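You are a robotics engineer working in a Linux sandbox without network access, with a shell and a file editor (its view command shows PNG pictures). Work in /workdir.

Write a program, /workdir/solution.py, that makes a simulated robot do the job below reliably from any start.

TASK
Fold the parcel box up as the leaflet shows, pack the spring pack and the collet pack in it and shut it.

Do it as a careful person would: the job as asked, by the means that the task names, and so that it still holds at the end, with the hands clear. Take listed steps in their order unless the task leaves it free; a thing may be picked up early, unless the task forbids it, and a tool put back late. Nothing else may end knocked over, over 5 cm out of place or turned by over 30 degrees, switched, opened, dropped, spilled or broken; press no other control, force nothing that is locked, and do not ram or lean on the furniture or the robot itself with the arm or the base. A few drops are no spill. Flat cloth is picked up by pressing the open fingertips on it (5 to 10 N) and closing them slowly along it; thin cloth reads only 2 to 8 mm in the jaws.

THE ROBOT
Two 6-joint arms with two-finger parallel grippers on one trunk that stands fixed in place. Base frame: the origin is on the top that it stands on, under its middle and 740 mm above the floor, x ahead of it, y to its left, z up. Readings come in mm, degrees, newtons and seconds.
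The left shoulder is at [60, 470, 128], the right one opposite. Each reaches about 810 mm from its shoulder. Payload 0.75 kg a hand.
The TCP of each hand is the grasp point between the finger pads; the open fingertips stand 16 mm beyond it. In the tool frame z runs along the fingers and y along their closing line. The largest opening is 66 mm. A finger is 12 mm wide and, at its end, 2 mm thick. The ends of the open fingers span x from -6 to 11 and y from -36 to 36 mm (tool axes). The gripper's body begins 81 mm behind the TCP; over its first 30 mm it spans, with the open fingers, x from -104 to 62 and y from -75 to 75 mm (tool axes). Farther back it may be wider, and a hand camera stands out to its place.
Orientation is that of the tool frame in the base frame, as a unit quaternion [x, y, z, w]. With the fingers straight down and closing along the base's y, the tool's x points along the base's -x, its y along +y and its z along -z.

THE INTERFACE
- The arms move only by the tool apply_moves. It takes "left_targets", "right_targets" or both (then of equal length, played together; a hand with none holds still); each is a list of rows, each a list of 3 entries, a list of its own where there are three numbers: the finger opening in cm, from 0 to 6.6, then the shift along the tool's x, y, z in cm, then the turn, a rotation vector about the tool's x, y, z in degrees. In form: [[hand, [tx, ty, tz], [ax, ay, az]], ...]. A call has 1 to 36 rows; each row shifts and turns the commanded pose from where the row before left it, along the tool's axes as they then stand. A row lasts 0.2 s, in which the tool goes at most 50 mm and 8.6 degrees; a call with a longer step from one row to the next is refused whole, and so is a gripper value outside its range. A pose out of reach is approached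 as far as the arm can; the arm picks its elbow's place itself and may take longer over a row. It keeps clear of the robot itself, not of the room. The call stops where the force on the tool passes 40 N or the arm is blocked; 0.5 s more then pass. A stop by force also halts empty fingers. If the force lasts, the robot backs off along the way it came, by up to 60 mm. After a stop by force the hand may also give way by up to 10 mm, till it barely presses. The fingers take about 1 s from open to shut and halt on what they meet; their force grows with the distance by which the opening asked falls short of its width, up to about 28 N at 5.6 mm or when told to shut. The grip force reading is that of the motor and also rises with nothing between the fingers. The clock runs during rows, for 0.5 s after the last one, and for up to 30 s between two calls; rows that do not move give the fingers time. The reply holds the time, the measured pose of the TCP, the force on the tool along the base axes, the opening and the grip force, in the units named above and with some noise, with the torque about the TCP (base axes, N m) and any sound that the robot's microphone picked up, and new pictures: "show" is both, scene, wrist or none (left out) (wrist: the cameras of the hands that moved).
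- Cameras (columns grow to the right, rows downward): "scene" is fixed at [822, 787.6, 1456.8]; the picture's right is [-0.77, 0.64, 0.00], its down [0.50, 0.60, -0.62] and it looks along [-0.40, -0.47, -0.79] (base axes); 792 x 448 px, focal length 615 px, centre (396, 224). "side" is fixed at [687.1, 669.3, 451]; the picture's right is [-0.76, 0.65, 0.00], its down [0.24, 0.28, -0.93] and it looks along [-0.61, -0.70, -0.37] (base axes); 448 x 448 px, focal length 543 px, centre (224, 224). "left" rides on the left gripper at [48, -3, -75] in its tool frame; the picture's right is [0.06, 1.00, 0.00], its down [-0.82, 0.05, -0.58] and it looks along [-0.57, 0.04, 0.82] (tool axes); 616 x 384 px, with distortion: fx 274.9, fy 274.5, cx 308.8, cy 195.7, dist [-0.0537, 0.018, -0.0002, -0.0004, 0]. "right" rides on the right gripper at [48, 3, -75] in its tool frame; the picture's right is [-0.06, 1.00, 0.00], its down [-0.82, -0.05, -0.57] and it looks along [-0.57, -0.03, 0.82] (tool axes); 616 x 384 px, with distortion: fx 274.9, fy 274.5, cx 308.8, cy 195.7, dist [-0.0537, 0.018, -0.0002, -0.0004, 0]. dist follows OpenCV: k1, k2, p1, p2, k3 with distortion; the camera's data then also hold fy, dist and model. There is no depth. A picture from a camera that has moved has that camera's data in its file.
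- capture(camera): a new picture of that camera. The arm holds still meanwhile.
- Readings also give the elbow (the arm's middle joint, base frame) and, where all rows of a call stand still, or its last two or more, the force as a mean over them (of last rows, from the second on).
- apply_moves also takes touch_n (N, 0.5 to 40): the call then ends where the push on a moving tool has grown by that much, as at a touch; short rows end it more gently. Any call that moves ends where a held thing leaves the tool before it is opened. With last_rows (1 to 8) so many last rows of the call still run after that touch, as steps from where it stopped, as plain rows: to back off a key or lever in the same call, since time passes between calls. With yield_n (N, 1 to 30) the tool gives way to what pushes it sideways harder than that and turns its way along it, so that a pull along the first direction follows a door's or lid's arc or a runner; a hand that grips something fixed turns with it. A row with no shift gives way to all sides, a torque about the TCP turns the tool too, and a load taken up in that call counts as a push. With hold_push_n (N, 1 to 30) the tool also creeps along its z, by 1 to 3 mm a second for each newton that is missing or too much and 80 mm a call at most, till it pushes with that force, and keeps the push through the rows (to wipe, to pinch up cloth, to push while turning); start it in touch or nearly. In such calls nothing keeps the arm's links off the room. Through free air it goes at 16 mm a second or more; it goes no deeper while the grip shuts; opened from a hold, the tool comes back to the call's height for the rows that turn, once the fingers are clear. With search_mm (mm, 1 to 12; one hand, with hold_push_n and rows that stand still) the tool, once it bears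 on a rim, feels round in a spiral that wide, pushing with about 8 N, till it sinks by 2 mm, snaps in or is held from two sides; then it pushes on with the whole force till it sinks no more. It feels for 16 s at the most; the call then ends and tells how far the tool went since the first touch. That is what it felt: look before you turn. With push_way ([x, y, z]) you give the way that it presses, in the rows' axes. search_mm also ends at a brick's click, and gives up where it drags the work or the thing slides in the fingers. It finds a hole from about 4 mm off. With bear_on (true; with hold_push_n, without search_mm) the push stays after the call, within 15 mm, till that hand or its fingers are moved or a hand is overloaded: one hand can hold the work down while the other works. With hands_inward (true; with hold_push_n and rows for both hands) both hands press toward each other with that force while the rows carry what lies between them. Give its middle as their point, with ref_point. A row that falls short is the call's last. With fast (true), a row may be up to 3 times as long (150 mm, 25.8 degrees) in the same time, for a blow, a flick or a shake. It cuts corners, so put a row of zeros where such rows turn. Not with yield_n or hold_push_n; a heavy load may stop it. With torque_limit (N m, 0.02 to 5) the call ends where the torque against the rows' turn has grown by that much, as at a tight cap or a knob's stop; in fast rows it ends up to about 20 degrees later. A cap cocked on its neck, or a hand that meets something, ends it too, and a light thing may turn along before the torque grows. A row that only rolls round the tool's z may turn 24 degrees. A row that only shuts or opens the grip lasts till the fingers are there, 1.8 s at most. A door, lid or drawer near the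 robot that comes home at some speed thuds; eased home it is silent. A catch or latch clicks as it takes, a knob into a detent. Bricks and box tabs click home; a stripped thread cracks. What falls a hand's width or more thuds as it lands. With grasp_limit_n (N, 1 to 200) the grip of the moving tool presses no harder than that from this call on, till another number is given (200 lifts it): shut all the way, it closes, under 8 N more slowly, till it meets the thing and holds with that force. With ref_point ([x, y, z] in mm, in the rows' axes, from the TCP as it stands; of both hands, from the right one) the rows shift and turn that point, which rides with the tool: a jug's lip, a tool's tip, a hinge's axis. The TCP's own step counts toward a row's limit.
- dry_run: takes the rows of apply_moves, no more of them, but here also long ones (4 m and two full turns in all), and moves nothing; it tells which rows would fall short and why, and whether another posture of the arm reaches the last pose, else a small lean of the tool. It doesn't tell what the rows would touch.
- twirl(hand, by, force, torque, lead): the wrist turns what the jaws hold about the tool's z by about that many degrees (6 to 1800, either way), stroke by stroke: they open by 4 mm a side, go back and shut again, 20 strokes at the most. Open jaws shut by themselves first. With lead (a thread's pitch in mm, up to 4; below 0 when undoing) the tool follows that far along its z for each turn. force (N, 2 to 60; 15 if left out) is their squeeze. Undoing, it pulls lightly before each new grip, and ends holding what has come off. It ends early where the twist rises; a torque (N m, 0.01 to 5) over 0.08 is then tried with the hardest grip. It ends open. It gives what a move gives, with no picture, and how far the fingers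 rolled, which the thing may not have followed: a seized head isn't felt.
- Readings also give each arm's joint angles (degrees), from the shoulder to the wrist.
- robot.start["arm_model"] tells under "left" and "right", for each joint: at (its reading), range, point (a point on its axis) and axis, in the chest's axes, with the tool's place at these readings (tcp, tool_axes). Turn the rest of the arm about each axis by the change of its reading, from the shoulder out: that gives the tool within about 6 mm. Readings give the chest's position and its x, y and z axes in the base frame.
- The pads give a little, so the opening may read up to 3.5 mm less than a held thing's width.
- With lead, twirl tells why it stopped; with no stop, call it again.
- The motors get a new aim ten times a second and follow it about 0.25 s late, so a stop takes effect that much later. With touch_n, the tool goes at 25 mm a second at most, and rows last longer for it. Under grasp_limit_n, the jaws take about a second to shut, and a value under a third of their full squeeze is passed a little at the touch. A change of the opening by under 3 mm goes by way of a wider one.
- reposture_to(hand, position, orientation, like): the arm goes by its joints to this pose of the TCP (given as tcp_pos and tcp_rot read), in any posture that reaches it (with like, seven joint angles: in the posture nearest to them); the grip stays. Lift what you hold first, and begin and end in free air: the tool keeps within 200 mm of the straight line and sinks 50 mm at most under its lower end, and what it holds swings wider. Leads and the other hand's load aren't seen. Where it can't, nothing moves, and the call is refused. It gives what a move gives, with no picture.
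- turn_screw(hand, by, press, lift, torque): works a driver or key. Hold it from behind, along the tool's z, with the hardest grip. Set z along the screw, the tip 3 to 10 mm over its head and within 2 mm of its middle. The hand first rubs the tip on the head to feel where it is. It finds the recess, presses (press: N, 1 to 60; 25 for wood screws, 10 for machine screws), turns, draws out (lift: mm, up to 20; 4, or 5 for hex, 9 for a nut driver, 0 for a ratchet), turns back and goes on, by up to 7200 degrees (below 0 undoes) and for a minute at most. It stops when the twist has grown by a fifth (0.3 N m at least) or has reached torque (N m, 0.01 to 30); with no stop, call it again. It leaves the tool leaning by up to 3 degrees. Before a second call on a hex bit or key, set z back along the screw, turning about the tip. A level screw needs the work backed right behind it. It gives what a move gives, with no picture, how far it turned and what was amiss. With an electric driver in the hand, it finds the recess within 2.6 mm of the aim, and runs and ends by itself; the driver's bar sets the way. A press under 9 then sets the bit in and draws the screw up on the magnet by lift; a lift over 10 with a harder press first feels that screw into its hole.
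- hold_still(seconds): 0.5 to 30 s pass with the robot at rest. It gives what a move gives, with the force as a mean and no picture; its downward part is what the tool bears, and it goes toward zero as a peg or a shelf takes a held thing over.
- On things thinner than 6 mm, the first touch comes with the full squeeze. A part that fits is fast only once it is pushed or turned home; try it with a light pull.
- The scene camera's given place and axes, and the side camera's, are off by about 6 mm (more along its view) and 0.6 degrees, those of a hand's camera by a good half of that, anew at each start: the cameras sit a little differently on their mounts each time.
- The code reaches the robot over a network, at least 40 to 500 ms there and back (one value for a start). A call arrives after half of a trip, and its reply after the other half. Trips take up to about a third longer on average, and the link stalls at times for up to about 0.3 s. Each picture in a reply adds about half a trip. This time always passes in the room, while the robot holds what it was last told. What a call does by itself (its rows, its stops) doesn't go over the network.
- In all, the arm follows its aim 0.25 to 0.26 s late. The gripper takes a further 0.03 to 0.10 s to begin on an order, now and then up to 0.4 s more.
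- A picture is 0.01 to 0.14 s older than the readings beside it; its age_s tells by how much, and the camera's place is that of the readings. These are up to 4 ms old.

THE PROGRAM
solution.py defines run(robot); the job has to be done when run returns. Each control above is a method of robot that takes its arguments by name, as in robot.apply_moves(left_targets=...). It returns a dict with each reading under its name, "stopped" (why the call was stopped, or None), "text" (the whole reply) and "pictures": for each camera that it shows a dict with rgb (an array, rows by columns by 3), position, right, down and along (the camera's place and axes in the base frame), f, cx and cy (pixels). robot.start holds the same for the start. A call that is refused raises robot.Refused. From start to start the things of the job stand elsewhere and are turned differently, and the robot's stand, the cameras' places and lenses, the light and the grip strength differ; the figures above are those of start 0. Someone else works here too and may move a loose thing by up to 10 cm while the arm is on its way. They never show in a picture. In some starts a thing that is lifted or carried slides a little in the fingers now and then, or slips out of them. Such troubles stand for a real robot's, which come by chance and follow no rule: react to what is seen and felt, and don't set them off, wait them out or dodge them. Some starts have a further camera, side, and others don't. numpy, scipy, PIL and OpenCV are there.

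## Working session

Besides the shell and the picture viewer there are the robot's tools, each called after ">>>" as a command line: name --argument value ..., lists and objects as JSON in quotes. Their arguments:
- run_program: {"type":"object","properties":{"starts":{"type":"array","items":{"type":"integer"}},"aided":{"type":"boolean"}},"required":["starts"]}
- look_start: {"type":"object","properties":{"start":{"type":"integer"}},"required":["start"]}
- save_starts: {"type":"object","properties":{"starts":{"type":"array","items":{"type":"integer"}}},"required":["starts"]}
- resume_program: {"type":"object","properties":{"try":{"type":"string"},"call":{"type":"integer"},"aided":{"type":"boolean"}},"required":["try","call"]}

Start 0 reads:
t: 0.0
left_tcp_pos: [287.7, 304.9, 327.0]
left_tcp_rot: [0.001, 1.0, 0.002, -0.002]
left_wrist_force: [-0.3, -0.3, 0.7]
left_moment: [0.01, -0.02, -0.01]
left_grip_width: 65.8
left_finger_force: 0.1
left_joint angles: [36.0, -11.8, 0.0, 83.8, -0.1, 108.3, 35.9]
left_elbow: [58.3, 472.7, 434.4]
right_tcp_pos: [289.8, 7.4, 204.4]
right_tcp_rot: [-0.001, 1.0, -0.007, -0.003]
right_wrist_force: [-1.0, -0.2, 0.4]
right_moment: [-0.02, 0.02, 0.01]
right_grip_width: 66.1
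right_finger_force: 0.1
right_joint angles: [64.3, 43.6, 0.0, 27.1, 0.0, 110.2, 64.1]
right_elbow: [167.6, -245.2, 305.4]
chest position: [0.1, 0.1, 128.0]
chest axes: [[1.0, -0.0002, 0.0], [0.0002, 1.0, 0.0], [0.0, 0.0, 1.0]]
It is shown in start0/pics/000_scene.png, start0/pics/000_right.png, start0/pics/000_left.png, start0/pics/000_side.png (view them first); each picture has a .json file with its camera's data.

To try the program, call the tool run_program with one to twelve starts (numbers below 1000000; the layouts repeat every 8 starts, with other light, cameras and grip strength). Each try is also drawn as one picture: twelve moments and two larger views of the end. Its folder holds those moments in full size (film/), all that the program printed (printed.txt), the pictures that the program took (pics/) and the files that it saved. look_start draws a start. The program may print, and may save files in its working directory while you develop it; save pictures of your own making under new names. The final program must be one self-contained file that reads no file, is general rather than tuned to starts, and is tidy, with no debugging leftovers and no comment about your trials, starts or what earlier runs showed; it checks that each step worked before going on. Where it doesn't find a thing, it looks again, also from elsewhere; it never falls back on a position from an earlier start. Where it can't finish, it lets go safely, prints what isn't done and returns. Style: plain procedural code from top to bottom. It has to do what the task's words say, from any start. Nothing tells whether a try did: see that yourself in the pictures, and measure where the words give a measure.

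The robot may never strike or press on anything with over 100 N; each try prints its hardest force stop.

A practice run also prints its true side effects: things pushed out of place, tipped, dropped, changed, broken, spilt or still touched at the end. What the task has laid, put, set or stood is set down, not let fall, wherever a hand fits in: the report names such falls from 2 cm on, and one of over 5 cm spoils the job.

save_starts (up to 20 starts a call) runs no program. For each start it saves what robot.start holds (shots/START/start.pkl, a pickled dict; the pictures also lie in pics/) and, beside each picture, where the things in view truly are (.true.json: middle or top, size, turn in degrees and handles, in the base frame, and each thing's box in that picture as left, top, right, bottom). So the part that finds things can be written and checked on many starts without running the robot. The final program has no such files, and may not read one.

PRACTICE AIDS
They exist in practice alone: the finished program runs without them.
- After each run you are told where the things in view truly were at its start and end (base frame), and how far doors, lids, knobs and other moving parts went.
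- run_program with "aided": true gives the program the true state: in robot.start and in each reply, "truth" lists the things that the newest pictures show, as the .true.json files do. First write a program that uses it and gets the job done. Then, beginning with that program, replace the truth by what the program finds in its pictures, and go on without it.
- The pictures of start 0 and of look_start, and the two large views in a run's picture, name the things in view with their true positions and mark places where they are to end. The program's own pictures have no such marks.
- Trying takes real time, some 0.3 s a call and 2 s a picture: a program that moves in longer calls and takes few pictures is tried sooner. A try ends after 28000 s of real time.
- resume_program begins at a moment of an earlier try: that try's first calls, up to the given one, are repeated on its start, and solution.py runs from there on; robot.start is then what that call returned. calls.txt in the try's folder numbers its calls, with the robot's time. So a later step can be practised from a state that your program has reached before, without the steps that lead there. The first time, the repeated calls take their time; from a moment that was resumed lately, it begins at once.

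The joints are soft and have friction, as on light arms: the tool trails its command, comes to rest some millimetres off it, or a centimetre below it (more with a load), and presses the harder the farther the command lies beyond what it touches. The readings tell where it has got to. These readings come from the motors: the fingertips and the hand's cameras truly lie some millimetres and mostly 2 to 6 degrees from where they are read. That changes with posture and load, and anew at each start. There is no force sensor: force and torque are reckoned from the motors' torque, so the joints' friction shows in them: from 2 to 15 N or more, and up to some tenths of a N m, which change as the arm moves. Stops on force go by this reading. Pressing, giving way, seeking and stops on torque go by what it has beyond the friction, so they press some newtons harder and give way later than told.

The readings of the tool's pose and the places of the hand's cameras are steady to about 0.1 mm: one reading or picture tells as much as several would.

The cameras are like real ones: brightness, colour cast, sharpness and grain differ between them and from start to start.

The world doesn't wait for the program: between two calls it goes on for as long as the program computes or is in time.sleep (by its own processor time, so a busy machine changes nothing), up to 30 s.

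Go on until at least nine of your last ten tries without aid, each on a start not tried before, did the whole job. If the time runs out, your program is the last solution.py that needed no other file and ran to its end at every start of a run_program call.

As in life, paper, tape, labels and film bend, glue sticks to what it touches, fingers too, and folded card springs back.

```bash
cd /workdir; ls -laR . | head -60; nproc; free -g; python3 -V; pip list 2>/dev/null
```

```text
.:
total 16
drwxr-xr-x  4 agent agent 4096 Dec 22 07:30 .
drwxr-xr-x 22 root  root  4096 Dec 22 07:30 ..
drwxr-xr-x  2 agent agent 4096 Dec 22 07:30 pics
drwxr-xr-x  3 agent agent 4096 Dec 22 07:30 start0

./pics:
total 8
drwxr-xr-x 2 agent agent 4096 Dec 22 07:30 .
drwxr-xr-x 4 agent agent 4096 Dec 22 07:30 ..

./start0:
total 12
drwxr-xr-x 3 agent agent 4096 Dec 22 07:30 .
drwxr-xr-x 4 agent agent 4096 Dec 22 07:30 ..
drwxr-xr-x 2 agent agent 4096 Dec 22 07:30 pics

./start0/pics:
total 1604
drwxr-xr-x 2 agent agent   4096 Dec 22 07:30 .
drwxr-xr-x 3 agent agent   4096 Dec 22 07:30 ..
-rw-r--r-- 1 agent agent    272 Jan  1  1970 000_left.json
-rw-r--r-- 1 agent agent 378726 Jan  1  1970 000_left.png
-rw-r--r-- 1 agent agent    274 Jan  1  1970 000_right.json
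-rw-r--r-- 1 agent agent 323066 Jan  1  1970 000_right.png
-rw-r--r-- 1 agent agent    196 Jan  1  1970 000_scene.json
-rw-r--r-- 1 agent agent 588833 Jan  1  1970 000_scene.png
-rw-r--r-- 1 agent agent    194 Jan  1  1970 000_side.json
-rw-r--r-- 1 agent agent 322505 Jan  1  1970 000_side.png
2
               total        used        free      shared  buff/cache   available
Mem:               3           0           3           0           0           3
Swap:              0           0           0
Python 3.13.15
```

View /workdir/start0/pics/000_scene.png

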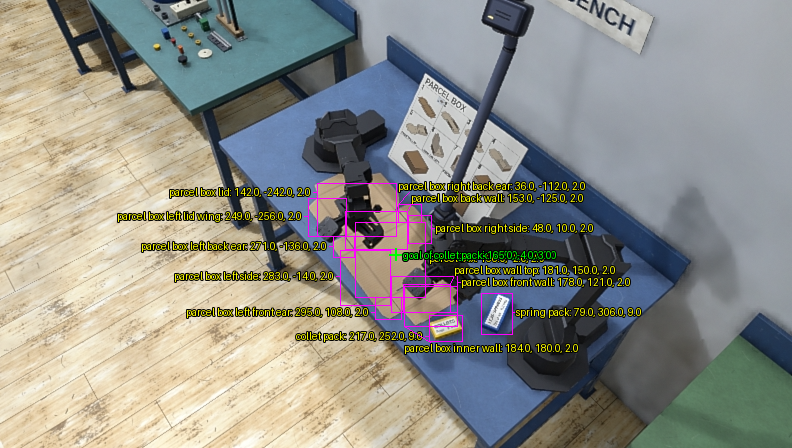

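View /workdir/start0/pics/000_right.png

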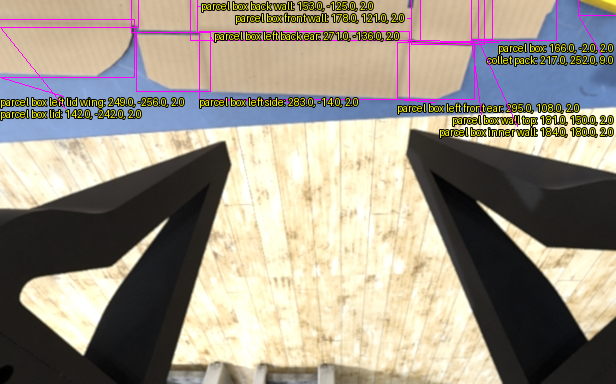

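View /workdir/start0/pics/000_left.png

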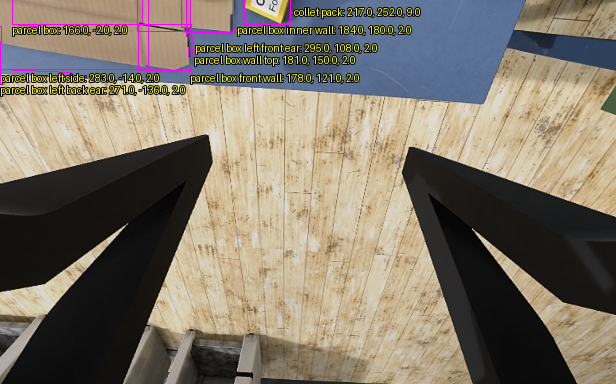

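View /workdir/start0/pics/000_side.png

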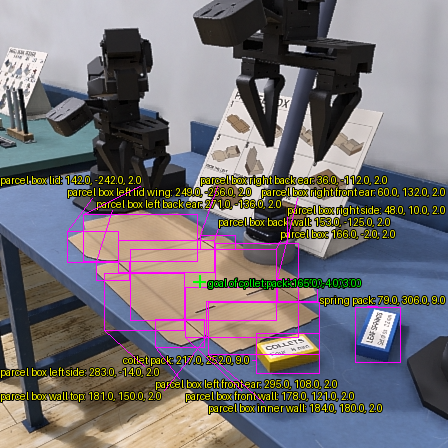

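>>> save_starts --starts '[0,1,2,3,4,5,6,7,8,9,10,11,12,13,14,15]'

```text
shots/0: start.pkl, pics/000_scene.true.json, pics/000_right.true.json, pics/000_left.true.json, pics/000_side.true.json
shots/1: start.pkl, pics/000_scene.true.json, pics/000_right.true.json, pics/000_left.true.json, pics/000_side.true.json
shots/2: start.pkl, pics/000_scene.true.json, pics/000_right.true.json, pics/000_left.true.json, pics/000_side.true.json
shots/3: start.pkl, pics/000_scene.true.json, pics/000_right.true.json, pics/000_left.true.json, pics/000_side.true.json
shots/4: start.pkl, pics/000_scene.true.json, pics/000_right.true.json, pics/000_left.true.json, pics/000_side.true.json
shots/5: start.pkl, pics/000_scene.true.json, pics/000_right.true.json, pics/000_left.true.json, pics/000_side.true.json
shots/6: start.pkl, pics/000_scene.true.json, pics/000_right.true.json, pics/000_left.true.json, pics/000_side.true.json
shots/7: start.pkl, pics/000_scene.true.json, pics/000_right.true.json, pics/000_left.true.json, pics/000_side.true.json
shots/8: start.pkl, pics/000_scene.true.json, pics/000_right.true.json, pics/000_left.true.json, pics/000_side.true.json
shots/9: start.pkl, pics/000_scene.true.json, pics/000_right.true.json, pics/000_left.true.json, pics/000_side.true.json
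shots/10: start.pkl, pics/000_scene.true.json, pics/000_right.true.json, pics/000_left.true.json, pics/000_side.true.json
shots/11: start.pkl, pics/000_scene.true.json, pics/000_right.true.json, pics/000_left.true.json, pics/000_side.true.json
shots/12: start.pkl, pics/000_scene.true.json, pics/000_right.true.json, pics/000_left.true.json, pics/000_side.true.json
shots/13: start.pkl, pics/000_scene.true.json, pics/000_right.true.json, pics/000_left.true.json, pics/000_side.true.json
shots/14: start.pkl, pics/000_scene.true.json, pics/000_right.true.json, pics/000_left.true.json, pics/000_side.true.json
shots/15: start.pkl, pics/000_scene.true.json, pics/000_right.true.json, pics/000_left.true.json, pics/000_side.true.json
```

```bash
cd /workdir; cat start0/pics/*.json; python3 -c "
import numpy, scipy, cv2, PIL; print(numpy.__version__, scipy.__version__, cv2.__version__, PIL.__version__)"; python3 -c "import matplotlib"; python3 -c "import mujoco"; ls -R shots | head -40
```

```text
{"position": [240.3, 301.7, 401.5], "right": [-0.0575, 0.9984, 0.0054], "down": [0.8179, 0.044, 0.5738], "along": [0.5726, 0.0375, -0.819], "f": 274.9, "cx": 308.8, "cy": 195.7, "fy": 274.5, "dist": [-0.0537, 0.018, -0.0002, -0.0004, 0], "model": "radial", "age_s": 0.094}{"position": [241.7, 11.7, 279.4], "right": [0.0586, 0.9983, -0.0124], "down": [0.8198, -0.041, 0.5712], "along": [0.5695, -0.0436, -0.8208], "f": 274.9, "cx": 308.8, "cy": 195.7, "fy": 274.5, "dist": [-0.0537, 0.018, -0.0002, -0.0004, 0], "model": "radial", "age_s": 0.125}{"position": [822.0, 787.6, 1456.8], "right": [-0.7678, 0.6407, 0.0], "down": [0.5043, 0.6043, -0.6168], "along": [-0.3952, -0.4736, -0.7871], "f": 615.4, "cx": 396.0, "cy": 224.0, "age_s": 0.112}{"position": [687.1, 669.3, 451.0], "right": [-0.7583, 0.6519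, 0.0], "down": [0.2413, 0.2807, -0.929], "along": [-0.6056, -0.7044, -0.3702], "f": 542.8, "cx": 224.0, "cy": 224.0, "age_s": 0.105}2.3.5 1.16.1 4.12.0 12.3.0
shots:
0
1
10
11
12
13
14
15
2
3
4
5
6
7
8
9

shots/0:
pics
start.pkl

shots/0/pics:
000_left.json
000_left.png
000_left.true.json
000_right.json
000_right.png
000_right.true.json
000_scene.json
000_scene.png
000_scene.true.json
000_side.json
000_side.png
000_side.true.json

shots/1:
pics
start.pkl
Traceback (most recent call last):
  File "<string>", line 1, in <module>
    import matplotlib
ModuleNotFoundError: No module named 'matplotlib'
```

```bash
cd /workdir; python3 - <<'E'
import pickle, json
s=pickle.load(open('shots/0/start.pkl','rb'))
for k,v in s.items():
    if k=='pictures':
        for c,p in v.items(): print(c,{a:(b.shape if a=='rgb' else b) for a,b in p.items()})
    else: print(k,':',v)
E
cat shots/0/pics/000_scene.true.json; python3 -c "import mujoco; print(mujoco.__version__)"; python3 -c "
import pkgutil; print([m.name for m in pkgutil.iter_modules() if 'site-packages' in m.module_finder.path])"
```

```text
stopped : None
text : t: 0.0
left_tcp_pos: [287.7, 304.9, 327.0]
left_tcp_rot: [0.001, 1.0, 0.002, -0.002]
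left_wrist_force: [-0.3, -0.3, 0.7]
left_moment: [0.01, -0.02, -0.01]
left_grip_width: 65.8
left_finger_force: 0.1
left_joint angles: [36.0, -11.8, 0.0, 83.8, -0.1, 108.3, 35.9]
left_elbow: [58.3, 472.7, 434.4]
right_tcp_pos: [289.8, 7.4, 204.4]
right_tcp_rot: [-0.001, 1.0, -0.007, -0.003]
right_wrist_force: [-1.0, -0.2, 0.4]
right_moment: [-0.02, 0.02, 0.01]
right_grip_width: 66.1
right_finger_force: 0.1
right_joint angles: [64.3, 43.6, 0.0, 27.1, 0.0, 110.2, 64.1]
right_elbow: [167.6, -245.2, 305.4]
chest position: [0.1, 0.1, 128.0]
chest axes: [[1.0, -0.0002, 0.0], [0.0002, 1.0, 0.0], [0.0, 0.0, 1.0]]
t : 0.0
left_tcp_pos : [287.7, 304.9, 327.0]
left_tcp_rot : [0.001, 1.0, 0.002, -0.002]
left_wrist_force : [-0.3, -0.3, 0.7]
left_moment : [0.01, -0.02, -0.01]
left_grip_width : 65.8
left_finger_force : 0.1
left_joint angles : [36.0, -11.8, 0.0, 83.8, -0.1, 108.3, 35.9]
left_elbow : [58.3, 472.7, 434.4]
right_tcp_pos : [289.8, 7.4, 204.4]
right_tcp_rot : [-0.001, 1.0, -0.007, -0.003]
right_wrist_force : [-1.0, -0.2, 0.4]
right_moment : [-0.02, 0.02, 0.01]
right_grip_width : 66.1
right_finger_force : 0.1
right_joint angles : [64.3, 43.6, 0.0, 27.1, 0.0, 110.2, 64.1]
right_elbow : [167.6, -245.2, 305.4]
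chest position : [0.1, 0.1, 128.0]
chest axes : [[1.0, -0.0002, 0.0], [0.0002, 1.0, 0.0], [0.0, 0.0, 1.0]]
scene {'position': array([ 822. ,  787.6, 1456.8]), 'right': array([-0.7678,  0.6407,  0.    ]), 'down': array([ 0.5043,  0.6043, -0.6168]), 'along': array([-0.3952, -0.4736, -0.7871]), 'f': 615.4, 'cx': 396.0, 'cy': 224.0, 'age_s': 0.112, 'rgb': (448, 792, 3)}
right {'position': array([241.7,  11.7, 279.4]), 'right': array([ 0.0586,  0.9983, -0.0124]), 'down': array([ 0.8198, -0.041 ,  0.5712]), 'along': array([ 0.5695, -0.0436, -0.8208]), 'f': 274.9, 'cx': 308.8, 'cy': 195.7, 'fy': 274.5, 'dist': array([-0.0537,  0.018 , -0.0002, -0.0004,  0.    ]), 'model': 'radial', 'age_s': 0.125, 'rgb': (384, 616, 3)}
left {'position': array([240.3, 301.7, 401.5]), 'right': array([-0.0575,  0.9984,  0.0054]), 'down': array([0.8179, 0.044 , 0.5738]), 'along': array([ 0.5726,  0.0375, -0.819 ]), 'f': 274.9, 'cx': 308.8, 'cy': 195.7, 'fy': 274.5, 'dist': array([-0.0537,  0.018 , -0.0002, -0.0004,  0.    ]), 'model': 'radial', 'age_s': 0.094, 'rgb': (384, 616, 3)}
side {'position': array([687.1, 669.3, 451. ]), 'right': array([-0.7583,  0.6519,  0.    ]), 'down': array([ 0.2413,  0.2807, -0.929 ]), 'along': array([-0.6056, -0.7044, -0.3702]), 'f': 542.8, 'cx': 224.0, 'cy': 224.0, 'age_s': 0.105, 'rgb': (448, 448, 3)}
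arm_model : {'left': {'at': [36.03, -11.83, 0.0, 83.84, -0.08, 108.28, 35.91], 'range': [[-175.0, 175.0], [-104.0, 70.0], [0.0, 0.0], [2.0, 178.0], [-175.0, 175.0], [-105.0, 126.0], [-175.0, 175.0]], 'point': [[60.0, 470.0, -48.0], [60.0, 470.0, 0.0], [60.0, 470.0, 0.0], [57.4, 471.9, 305.9], [211.2, 360.0, 367.6], [288.2, 304.0, 398.5], [287.8, 304.5, 293.8]], 'axis': [[0.0, 0.0, -1.0], [0.5882, 0.8087, 0.0], [0.0, 0.0, 0.0], [0.5882, 0.8087, 0.0], [-0.7692, 0.5595, -0.3088], [0.5879, 0.8089, 0.0013], [0.0034, -0.0041, 1.0]], 'slides': [False, False, False, False, False, False, False], 'tcp': [287.5, 304.9, 198.8], 'tool_axes': [[-1.0, 0.0009, 0.0026], [0.001, 1.0, 0.0041], [-0.0026, 0.0041, -1.0]]}, 'right': {'at': [64.31, 43.55, 0.0, 27.06, 0.02, 110.24, 64.13], 'range': [[-175.0, 175.0], [-104.0, 70.0], [0.0, 0.0], [2.0, 178.0], [-175.0, 175.0], [-105.0, 126.0], [-175.0, 175.0]], 'point': [[60.0, -470.0, -48.0], [60.0, -470.0, 0.0], [60.0, -470.0, 0.0], [168.3, -244.8, 176.4], [250.1, -74.8, 242.8], [291.0, 10.2, 276.0], [290.3, 8.8, 171.3]], 'axis': [[0.0, 0.0, 1.0], [-0.9011, 0.4335, 0.0], [0.0, 0.0, 0.0], [-0.9011, 0.4335, 0.0], [0.4089, 0.85, 0.332], [-0.9012, 0.4334, 0.0004], [-0.0068, -0.0132, -0.9999]], 'slides': [False, False, False, False, False, False, False], 'tcp': [289.7, 7.5, 76.3], 'tool_axes': [[-1.0, -0.0025, 0.006], [-0.0025, 0.9999, -0.0132], [-0.006, -0.0132, -0.9999]]}}
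{"time_s": 0.0, "things": [{"name": "parcel box", "centre": [166.0, -2.0, 2.0], "size": [183.0, 193.0, 3.0], "yaw": 174.0, "tilt": 0, "foot_top_z": [0.0, 3.0], "box": [355, 222, 425, 297]}, {"name": "spring pack", "centre": [79.0, 306.0, 9.0], "size": [110.0, 45.0, 18.0], "yaw": -155.0, "tilt": 0, "foot_top_z": [0.0, 18.0], "box": [481, 293, 512, 334]}, {"name": "parcel box inside", "top": [165.0, -4.0, 3.0], "size": [156.0, 156.0], "yaw": 174.0}, {"name": "collet pack", "centre": [217.0, 252.0, 9.0], "size": [75.0, 45.0, 18.0], "yaw": 161.0, "tilt": 0, "foot_top_z": [0.0, 18.0], "box": [429, 315, 462, 341]}, {"name": "parcel box left side", "centre": [283.0, -14.0, 2.0], "moves": "turns", "axis": [-0.1, -1.0, 0.0], "pivot": [257.0, -11.0, 2.0], "now": 0.0, "shut_open": [90.0, 0.0], "box": [340, 250, 390, 305]}, {"name": "parcel box left front ear", "centre": [295.0, 108.0, 2.0], "handles": [[287.0, 132.0, 2.0]], "moves": "turns", "axis": [1.0, -0.1, 0.0], "pivot": [293.0, 79.0, 2.0], "now": -0.0, "shut_open": [90.0, 0.0], "box": [375, 297, 401, 319]}, {"name": "parcel box left back ear", "centre": [271.0, -136.0, 2.0], "handles": [[258.0, -157.0, 2.0]], "moves": "turns", "axis": [-1.0, 0.1, 0.0], "pivot": [275.0, -107.0, 2.0], "now": 0.0, "shut_open": [90.0, 0.0], "box": [333, 236, 354, 257]}, {"name": "parcel box front wall", "centre": [178.0, 121.0, 2.0], "moves": "turns", "axis": [1.0, -0.1, 0.0], "pivot": [175.0, 94.0, 2.0], "now": -0.0, "shut_open": [90.0, 0.0], "box": [391, 276, 457, 312]}, {"name": "parcel box wall top", "centre": [181.0, 150.0, 2.0], "moves": "turns", "axis": [1.0, -0.1, 0.0], "pivot": [181.0, 147.0, 2.0], "now": -0.0, "shut_open": [90.0, 0.0], "box": [403, 284, 450, 312]}, {"name": "parcel box back wall", "centre": [153.0, -125.0, 2.0], "moves":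 "turns", "axis": [-1.0, 0.1, 0.0], "pivot": [156.0, -98.0, 2.0], "now": -0.0, "shut_open": [90.0, 0.0], "box": [345, 211, 407, 249]}, {"name": "parcel box inner wall", "centre": [184.0, 180.0, 2.0], "handles": [[186.0, 198.0, 2.0]], "moves": "turns", "axis": [1.0, -0.1, 0.0], "pivot": [181.0, 153.0, 2.0], "now": -0.0, "shut_open": [90.0, 0.0], "box": [404, 286, 457, 326]}, {"name": "parcel box right side", "centre": [48.0, 10.0, 2.0], "moves": "turns", "axis": [0.1, 1.0, 0.0], "pivot": [75.0, 7.0, 2.0], "now": 0.0, "shut_open": [90.0, 0.0], "box": [408, 215, 431, 243]}, {"name": "parcel box left lid wing", "centre": [249.0, -256.0, 2.0], "handles": [[263.0, -270.0, 2.0]], "moves": "turns", "axis": [-0.1, -1.0, 0.0], "pivot": [228.0, -251.0, 2.0], "now": 0.0, "shut_open": [90.0, 0.0], "box": [308, 198, 346, 236]}, {"name": "parcel box right front ear", "centre": [60.0, 132.0, 2.0], "handles": [[67.0, 154.0, 2.0]], "moves": "turns", "axis": [1.0, -0.1, 0.0], "pivot": [57.0, 102.0, 2.0], "now": -0.0, "shut_open": [90.0, 0.0]}, {"name": "parcel box right back ear", "centre": [36.0, -112.0, 2.0], "handles": [[38.0, -135.0, 2.0]], "moves": "turns", "axis": [-1.0, 0.1, 0.0], "pivot": [38.0, -83.0, 2.0], "now": 0.0, "shut_open": [90.0, 0.0], "box": [398, 204, 421, 222]}, {"name": "parcel box lid", "centre": [142.0, -242.0, 2.0], "moves": "turns", "axis": [-1.0, 0.1, 0.0], "pivot": [151.0, -151.0, 2.0], "now": 0.0, "shut_open": [90.0, 0.0], "box": [317, 183, 396, 236]}]}3.10.0
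['OpenGL', 'PIL', 'absl', 'etils', 'fsspec', 'glfw', 'importlib_resources', 'mujoco', 'numpy', 'scipy', 'typing_extensions', 'zipp']
```

```bash
cd /workdir; python3 - <<'E'
import pickle, json, numpy as np, cv2
for i in range(16):
    s=pickle.load(open(f'shots/{i}/start.pkl','rb'))
    t=json.load(open(f'shots/{i}/pics/000_scene.true.json'))
    print(i, list(s['pictures']), s['left_tcp_pos'], s['right_tcp_pos'], s['arm_model']['left']['point'][1], s['pictures']['scene']['position'], s['pictures']['scene']['f'],s['pictures']['scene']['rgb'].shape)
    for th in t['things']:
        if 'moves' not in th: print('    ',{k:v for k,v in th.items() if k not in('box','tilt','foot_top_z')})
ims=[]
for i in range(8):
    s=pickle.load(open(f'shots/{i}/start.pkl','rb'))
    ims.append(s['pictures']['scene']['rgb'][:,:,::-1])
m=np.vstack([np.hstack(ims[i:i+2]) for i in range(0,8,2)])
cv2.imwrite('m.png',m)
s=pickle.load(open(f'shots/0/start.pkl','rb'))
cv2.imwrite('m2.png',cv2.resize(s['pictures']['side']['rgb'][:,:,::-1],None,fx=3,fy=3,interpolation=cv2.INTER_CUBIC))
E
```

```text
0 ['scene', 'right', 'left', 'side'] [287.7, 304.9, 327.0] [289.8, 7.4, 204.4] [60.0, 470.0, 0.0] [ 822.   787.6 1456.8] 615.4 (448, 792, 3)
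     {'name': 'parcel box', 'centre': [166.0, -2.0, 2.0], 'size': [183.0, 193.0, 3.0], 'yaw': 174.0}
     {'name': 'spring pack', 'centre': [79.0, 306.0, 9.0], 'size': [110.0, 45.0, 18.0], 'yaw': -155.0}
     {'name': 'parcel box inside', 'top': [165.0, -4.0, 3.0], 'size': [156.0, 156.0], 'yaw': 174.0}
     {'name': 'collet pack', 'centre': [217.0, 252.0, 9.0], 'size': [75.0, 45.0, 18.0], 'yaw': 161.0}
1 ['scene', 'right', 'left', 'side'] [305.1, 426.0, 237.0] [396.0, -470.2, 204.5] [60.0, 470.0, 0.0] [ 727.5 -498.5  780.6] 415.5 (448, 792, 3)
     {'name': 'parcel box', 'centre': [255.0, -3.0, 2.0], 'size': [183.0, 193.0, 3.0], 'yaw': -167.0}
     {'name': 'spring pack', 'centre': [13.0, 286.0, 9.0], 'size': [110.0, 45.0, 18.0], 'yaw': 165.0}
     {'name': 'parcel box inside', 'top': [255.0, -5.0, 3.0], 'size': [156.0, 156.0], 'yaw': -167.0}
     {'name': 'collet pack', 'centre': [231.0, 302.0, 9.0], 'size': [75.0, 45.0, 18.0], 'yaw': -177.0}
2 ['scene', 'right', 'left', 'side'] [280.8, 310.8, 330.3] [396.1, -470.3, 204.8] [60.0, 470.0, 0.0] [ 625.3 -436.8  910. ] 502.7 (448, 792, 3)
     {'name': 'parcel box', 'centre': [190.0, -6.0, 2.0], 'size': [183.0, 193.0, 3.0], 'yaw': 177.0}
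     {'name': 'spring pack', 'centre': [42.0, 240.0, 9.0], 'size': [110.0, 45.0, 18.0], 'yaw': -176.0}
     {'name': 'parcel box inside', 'top': [190.0, -8.0, 3.0], 'size': [156.0, 156.0], 'yaw': 177.0}
     {'name': 'collet pack', 'centre': [198.0, 307.0, 9.0], 'size': [75.0, 45.0, 18.0], 'yaw': -153.0}
3 ['scene', 'right', 'left', 'side'] [343.9, 465.4, 256.6] [396.0, -470.1, 204.4] [60.0, 470.0, 0.0] [ 593.3 -500.1  883.9] 477.3 (448, 792, 3)
     {'name': 'parcel box', 'centre': [211.0, -2.0, 2.0], 'size': [183.0, 193.0, 3.0], 'yaw': 173.0}
     {'name': 'spring pack', 'centre': [67.0, 313.0, 9.0], 'size': [110.0, 45.0, 18.0], 'yaw': -155.0}
     {'name': 'parcel box inside', 'top': [210.0, -4.0, 3.0], 'size': [156.0, 156.0], 'yaw': 173.0}
     {'name': 'collet pack', 'centre': [200.0, 322.0, 9.0], 'size': [75.0, 45.0, 18.0], 'yaw': -144.0}
4 ['scene', 'right', 'left', 'side'] [304.7, 409.3, 287.8] [396.1, -469.4, 204.8] [60.0, 470.0, 0.0] [ 708.6 -813.6 1048.5] 577.9 (448, 792, 3)
     {'name': 'parcel box', 'centre': [203.0, -36.0, 2.0], 'size': [183.0, 193.0, 3.0], 'yaw': -164.0}
     {'name': 'spring pack', 'centre': [49.0, 296.0, 9.0], 'size': [110.0, 45.0, 18.0], 'yaw': 148.0}
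     {'name': 'parcel box inside', 'top': [203.0, -37.0, 3.0], 'size': [156.0, 156.0], 'yaw': -164.0}
     {'name': 'collet pack', 'centre': [267.0, 272.0, 9.0], 'size': [75.0, 45.0, 18.0], 'yaw': 178.0}
5 ['scene', 'right', 'left', 'side'] [262.9, 386.5, 314.5] [396.2, -469.3, 204.9] [60.0, 470.0, 0.0] [ 717.1 -831.  1073.8] 614.5 (448, 792, 3)
     {'name': 'parcel box', 'centre': [212.0, 14.0, 2.0], 'size': [183.0, 193.0, 3.0], 'yaw': -169.0}
     {'name': 'spring pack', 'centre': [4.0, 331.0, 9.0], 'size': [110.0, 45.0, 18.0], 'yaw': 149.0}
     {'name': 'parcel box inside', 'top': [212.0, 12.0, 3.0], 'size': [156.0, 156.0], 'yaw': -169.0}
     {'name': 'collet pack', 'centre': [189.0, 345.0, 9.0], 'size': [75.0, 45.0, 18.0], 'yaw': -164.0}
6 ['scene', 'right', 'left', 'side'] [313.2, 343.1, 245.6] [395.8, -470.2, 204.2] [60.0, 470.0, 0.0] [1132.   844.2 1220.9] 615.4 (448, 792, 3)
     {'name': 'parcel box', 'centre': [201.0, 37.0, 2.0], 'size': [183.0, 193.0, 3.0], 'yaw': -166.0}
     {'name': 'spring pack', 'centre': [-2.0, 275.0, 9.0], 'size': [110.0, 45.0, 18.0], 'yaw': 139.0}
     {'name': 'parcel box inside', 'top': [202.0, 35.0, 3.0], 'size': [156.0, 156.0], 'yaw': -166.0}
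     {'name': 'collet pack', 'centre': [223.0, 327.0, 9.0], 'size': [75.0, 45.0, 18.0], 'yaw': 151.0}
7 ['scene', 'right', 'left', 'side'] [395.5, 469.7, 204.5] [279.4, -311.6, 320.7] [60.0, 470.0, 0.0] [-390.1 -478.3  828.9] 470.5 (448, 792, 3)
     {'name': 'parcel box', 'centre': [158.0, 7.0, 2.0], 'size': [183.0, 193.0, 3.0], 'yaw': -3.0}
     {'name': 'spring pack', 'centre': [270.0, -292.0, 9.0], 'size': [110.0, 45.0, 18.0], 'yaw': -15.0}
     {'name': 'parcel box inside', 'top': [158.0, 8.0, 3.0], 'size': [156.0, 156.0], 'yaw': -3.0}
     {'name': 'collet pack', 'centre': [34.0, -340.0, 9.0], 'size': [75.0, 45.0, 18.0], 'yaw': 22.0}
     {'name': 'leaflet', 'centre': [475.0, -22.0, 133.0], 'size': [420.0, 193.0, 265.0], 'yaw': -86.0}
8 ['scene', 'right', 'left', 'side'] [288.2, 375.4, 260.6] [396.2, -470.3, 204.5] [60.0, 470.0, 0.0] [556.7 379.3 897.4] 500.8 (448, 792, 3)
     {'name': 'parcel box', 'centre': [166.0, -2.0, 2.0], 'size': [183.0, 193.0, 3.0], 'yaw': 174.0}
     {'name': 'spring pack', 'centre': [79.0, 306.0, 9.0], 'size': [110.0, 45.0, 18.0], 'yaw': -155.0}
     {'name': 'parcel box inside', 'top': [165.0, -4.0, 3.0], 'size': [156.0, 156.0], 'yaw': 174.0}
     {'name': 'collet pack', 'centre': [216.0, 252.0, 9.0], 'size': [75.0, 45.0, 18.0], 'yaw': 161.0}
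9 ['scene', 'right', 'left', 'side'] [392.4, 421.3, 293.2] [396.1, -470.2, 204.7] [60.0, 470.0, 0.0] [ 735.8 -681.3 1151.9] 594.5 (448, 792, 3)
     {'name': 'parcel box', 'centre': [255.0, -3.0, 2.0], 'size': [183.0, 193.0, 3.0], 'yaw': -167.0}
     {'name': 'spring pack', 'centre': [13.0, 286.0, 9.0], 'size': [110.0, 45.0, 18.0], 'yaw': 165.0}
     {'name': 'parcel box inside', 'top': [255.0, -5.0, 3.0], 'size': [156.0, 156.0], 'yaw': -167.0}
     {'name': 'collet pack', 'centre': [231.0, 302.0, 9.0], 'size': [75.0, 45.0, 18.0], 'yaw': -177.0}
10 ['scene', 'right', 'left', 'side'] [345.8, 368.7, 263.5] [396.2, -470.1, 204.9] [60.0, 470.0, 0.0] [ 582.4 -406.8  930.4] 488.9 (448, 792, 3)
     {'name': 'parcel box', 'centre': [190.0, -6.0, 2.0], 'size': [183.0, 193.0, 3.0], 'yaw': 177.0}
     {'name': 'spring pack', 'centre': [42.0, 240.0, 9.0], 'size': [110.0, 45.0, 18.0], 'yaw': -176.0}
     {'name': 'parcel box inside', 'top': [190.0, -8.0, 3.0], 'size': [156.0, 156.0], 'yaw': 177.0}
     {'name': 'collet pack', 'centre': [198.0, 307.0, 9.0], 'size': [75.0, 45.0, 18.0], 'yaw': -153.0}
11 ['scene', 'right', 'left', 'side'] [288.4, 355.3, 295.6] [289.9, 6.5, 204.5] [60.0, 470.0, 0.0] [ 933.3 -643.4 1522.5] 615.4 (448, 792, 3)
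     {'name': 'parcel box', 'centre': [211.0, -2.0, 2.0], 'size': [183.0, 193.0, 3.0], 'yaw': 173.0}
     {'name': 'spring pack', 'centre': [67.0, 313.0, 9.0], 'size': [110.0, 45.0, 18.0], 'yaw': -155.0}
     {'name': 'parcel box inside', 'top': [210.0, -4.0, 3.0], 'size': [156.0, 156.0], 'yaw': 173.0}
     {'name': 'collet pack', 'centre': [200.0, 322.0, 9.0], 'size': [75.0, 45.0, 18.0], 'yaw': -144.0}
12 ['scene', 'right', 'left', 'side'] [346.5, 455.3, 318.0] [395.9, -469.4, 204.9] [60.0, 470.0, 0.0] [ 794.  -835.2  986.3] 602.0 (448, 792, 3)
     {'name': 'parcel box', 'centre': [203.0, -36.0, 2.0], 'size': [183.0, 193.0, 3.0], 'yaw': -164.0}
     {'name': 'spring pack', 'centre': [49.0, 296.0, 9.0], 'size': [110.0, 45.0, 18.0], 'yaw': 148.0}
     {'name': 'parcel box inside', 'top': [203.0, -37.0, 3.0], 'size': [156.0, 156.0], 'yaw': -164.0}
     {'name': 'collet pack', 'centre': [267.0, 272.0, 9.0], 'size': [75.0, 45.0, 18.0], 'yaw': 178.0}
13 ['scene', 'right', 'left', 'side'] [343.3, 371.4, 277.6] [396.0, -469.3, 204.9] [60.0, 470.0, 0.0] [ 628.4 -856.7 1107.3] 610.5 (448, 792, 3)
     {'name': 'parcel box', 'centre': [212.0, 14.0, 2.0], 'size': [183.0, 193.0, 3.0], 'yaw': -169.0}
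     {'name': 'spring pack', 'centre': [4.0, 331.0, 9.0], 'size': [110.0, 45.0, 18.0], 'yaw': 149.0}
     {'name': 'parcel box inside', 'top': [212.0, 12.0, 3.0], 'size': [156.0, 156.0], 'yaw': -169.0}
     {'name': 'collet pack', 'centre': [189.0, 345.0, 9.0], 'size': [75.0, 45.0, 18.0], 'yaw': -164.0}
14 ['scene', 'right', 'left', 'side'] [321.9, 361.3, 246.8] [395.9, -470.5, 204.0] [60.0, 470.0, 0.0] [  635.3 -1007.4  1475.2] 615.4 (448, 792, 3)
     {'name': 'parcel box', 'centre': [201.0, 37.0, 2.0], 'size': [183.0, 193.0, 3.0], 'yaw': -166.0}
     {'name': 'spring pack', 'centre': [-2.0, 275.0, 9.0], 'size': [110.0, 45.0, 18.0], 'yaw': 139.0}
     {'name': 'parcel box inside', 'top': [202.0, 35.0, 3.0], 'size': [156.0, 156.0], 'yaw': -166.0}
     {'name': 'collet pack', 'centre': [223.0, 327.0, 9.0], 'size': [75.0, 45.0, 18.0], 'yaw': 151.0}
15 ['scene', 'right', 'left', 'side'] [396.1, 469.8, 236.9] [331.8, -419.5, 240.4] [60.0, 470.0, 0.0] [-234.1 -528.   925. ] 409.1 (448, 792, 3)
     {'name': 'parcel box', 'centre': [158.0, 7.0, 2.0], 'size': [183.0, 193.0, 3.0], 'yaw': -3.0}
     {'name': 'spring pack', 'centre': [270.0, -292.0, 9.0], 'size': [110.0, 45.0, 18.0], 'yaw': -15.0}
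     {'name': 'parcel box inside', 'top': [158.0, 8.0, 3.0], 'size': [156.0, 156.0], 'yaw': -3.0}
     {'name': 'collet pack', 'centre': [34.0, -340.0, 9.0], 'size': [75.0, 45.0, 18.0], 'yaw': 22.0}
     {'name': 'leaflet', 'centre': [475.0, -22.0, 133.0], 'size': [420.0, 193.0, 265.0], 'yaw': -86.0}
```

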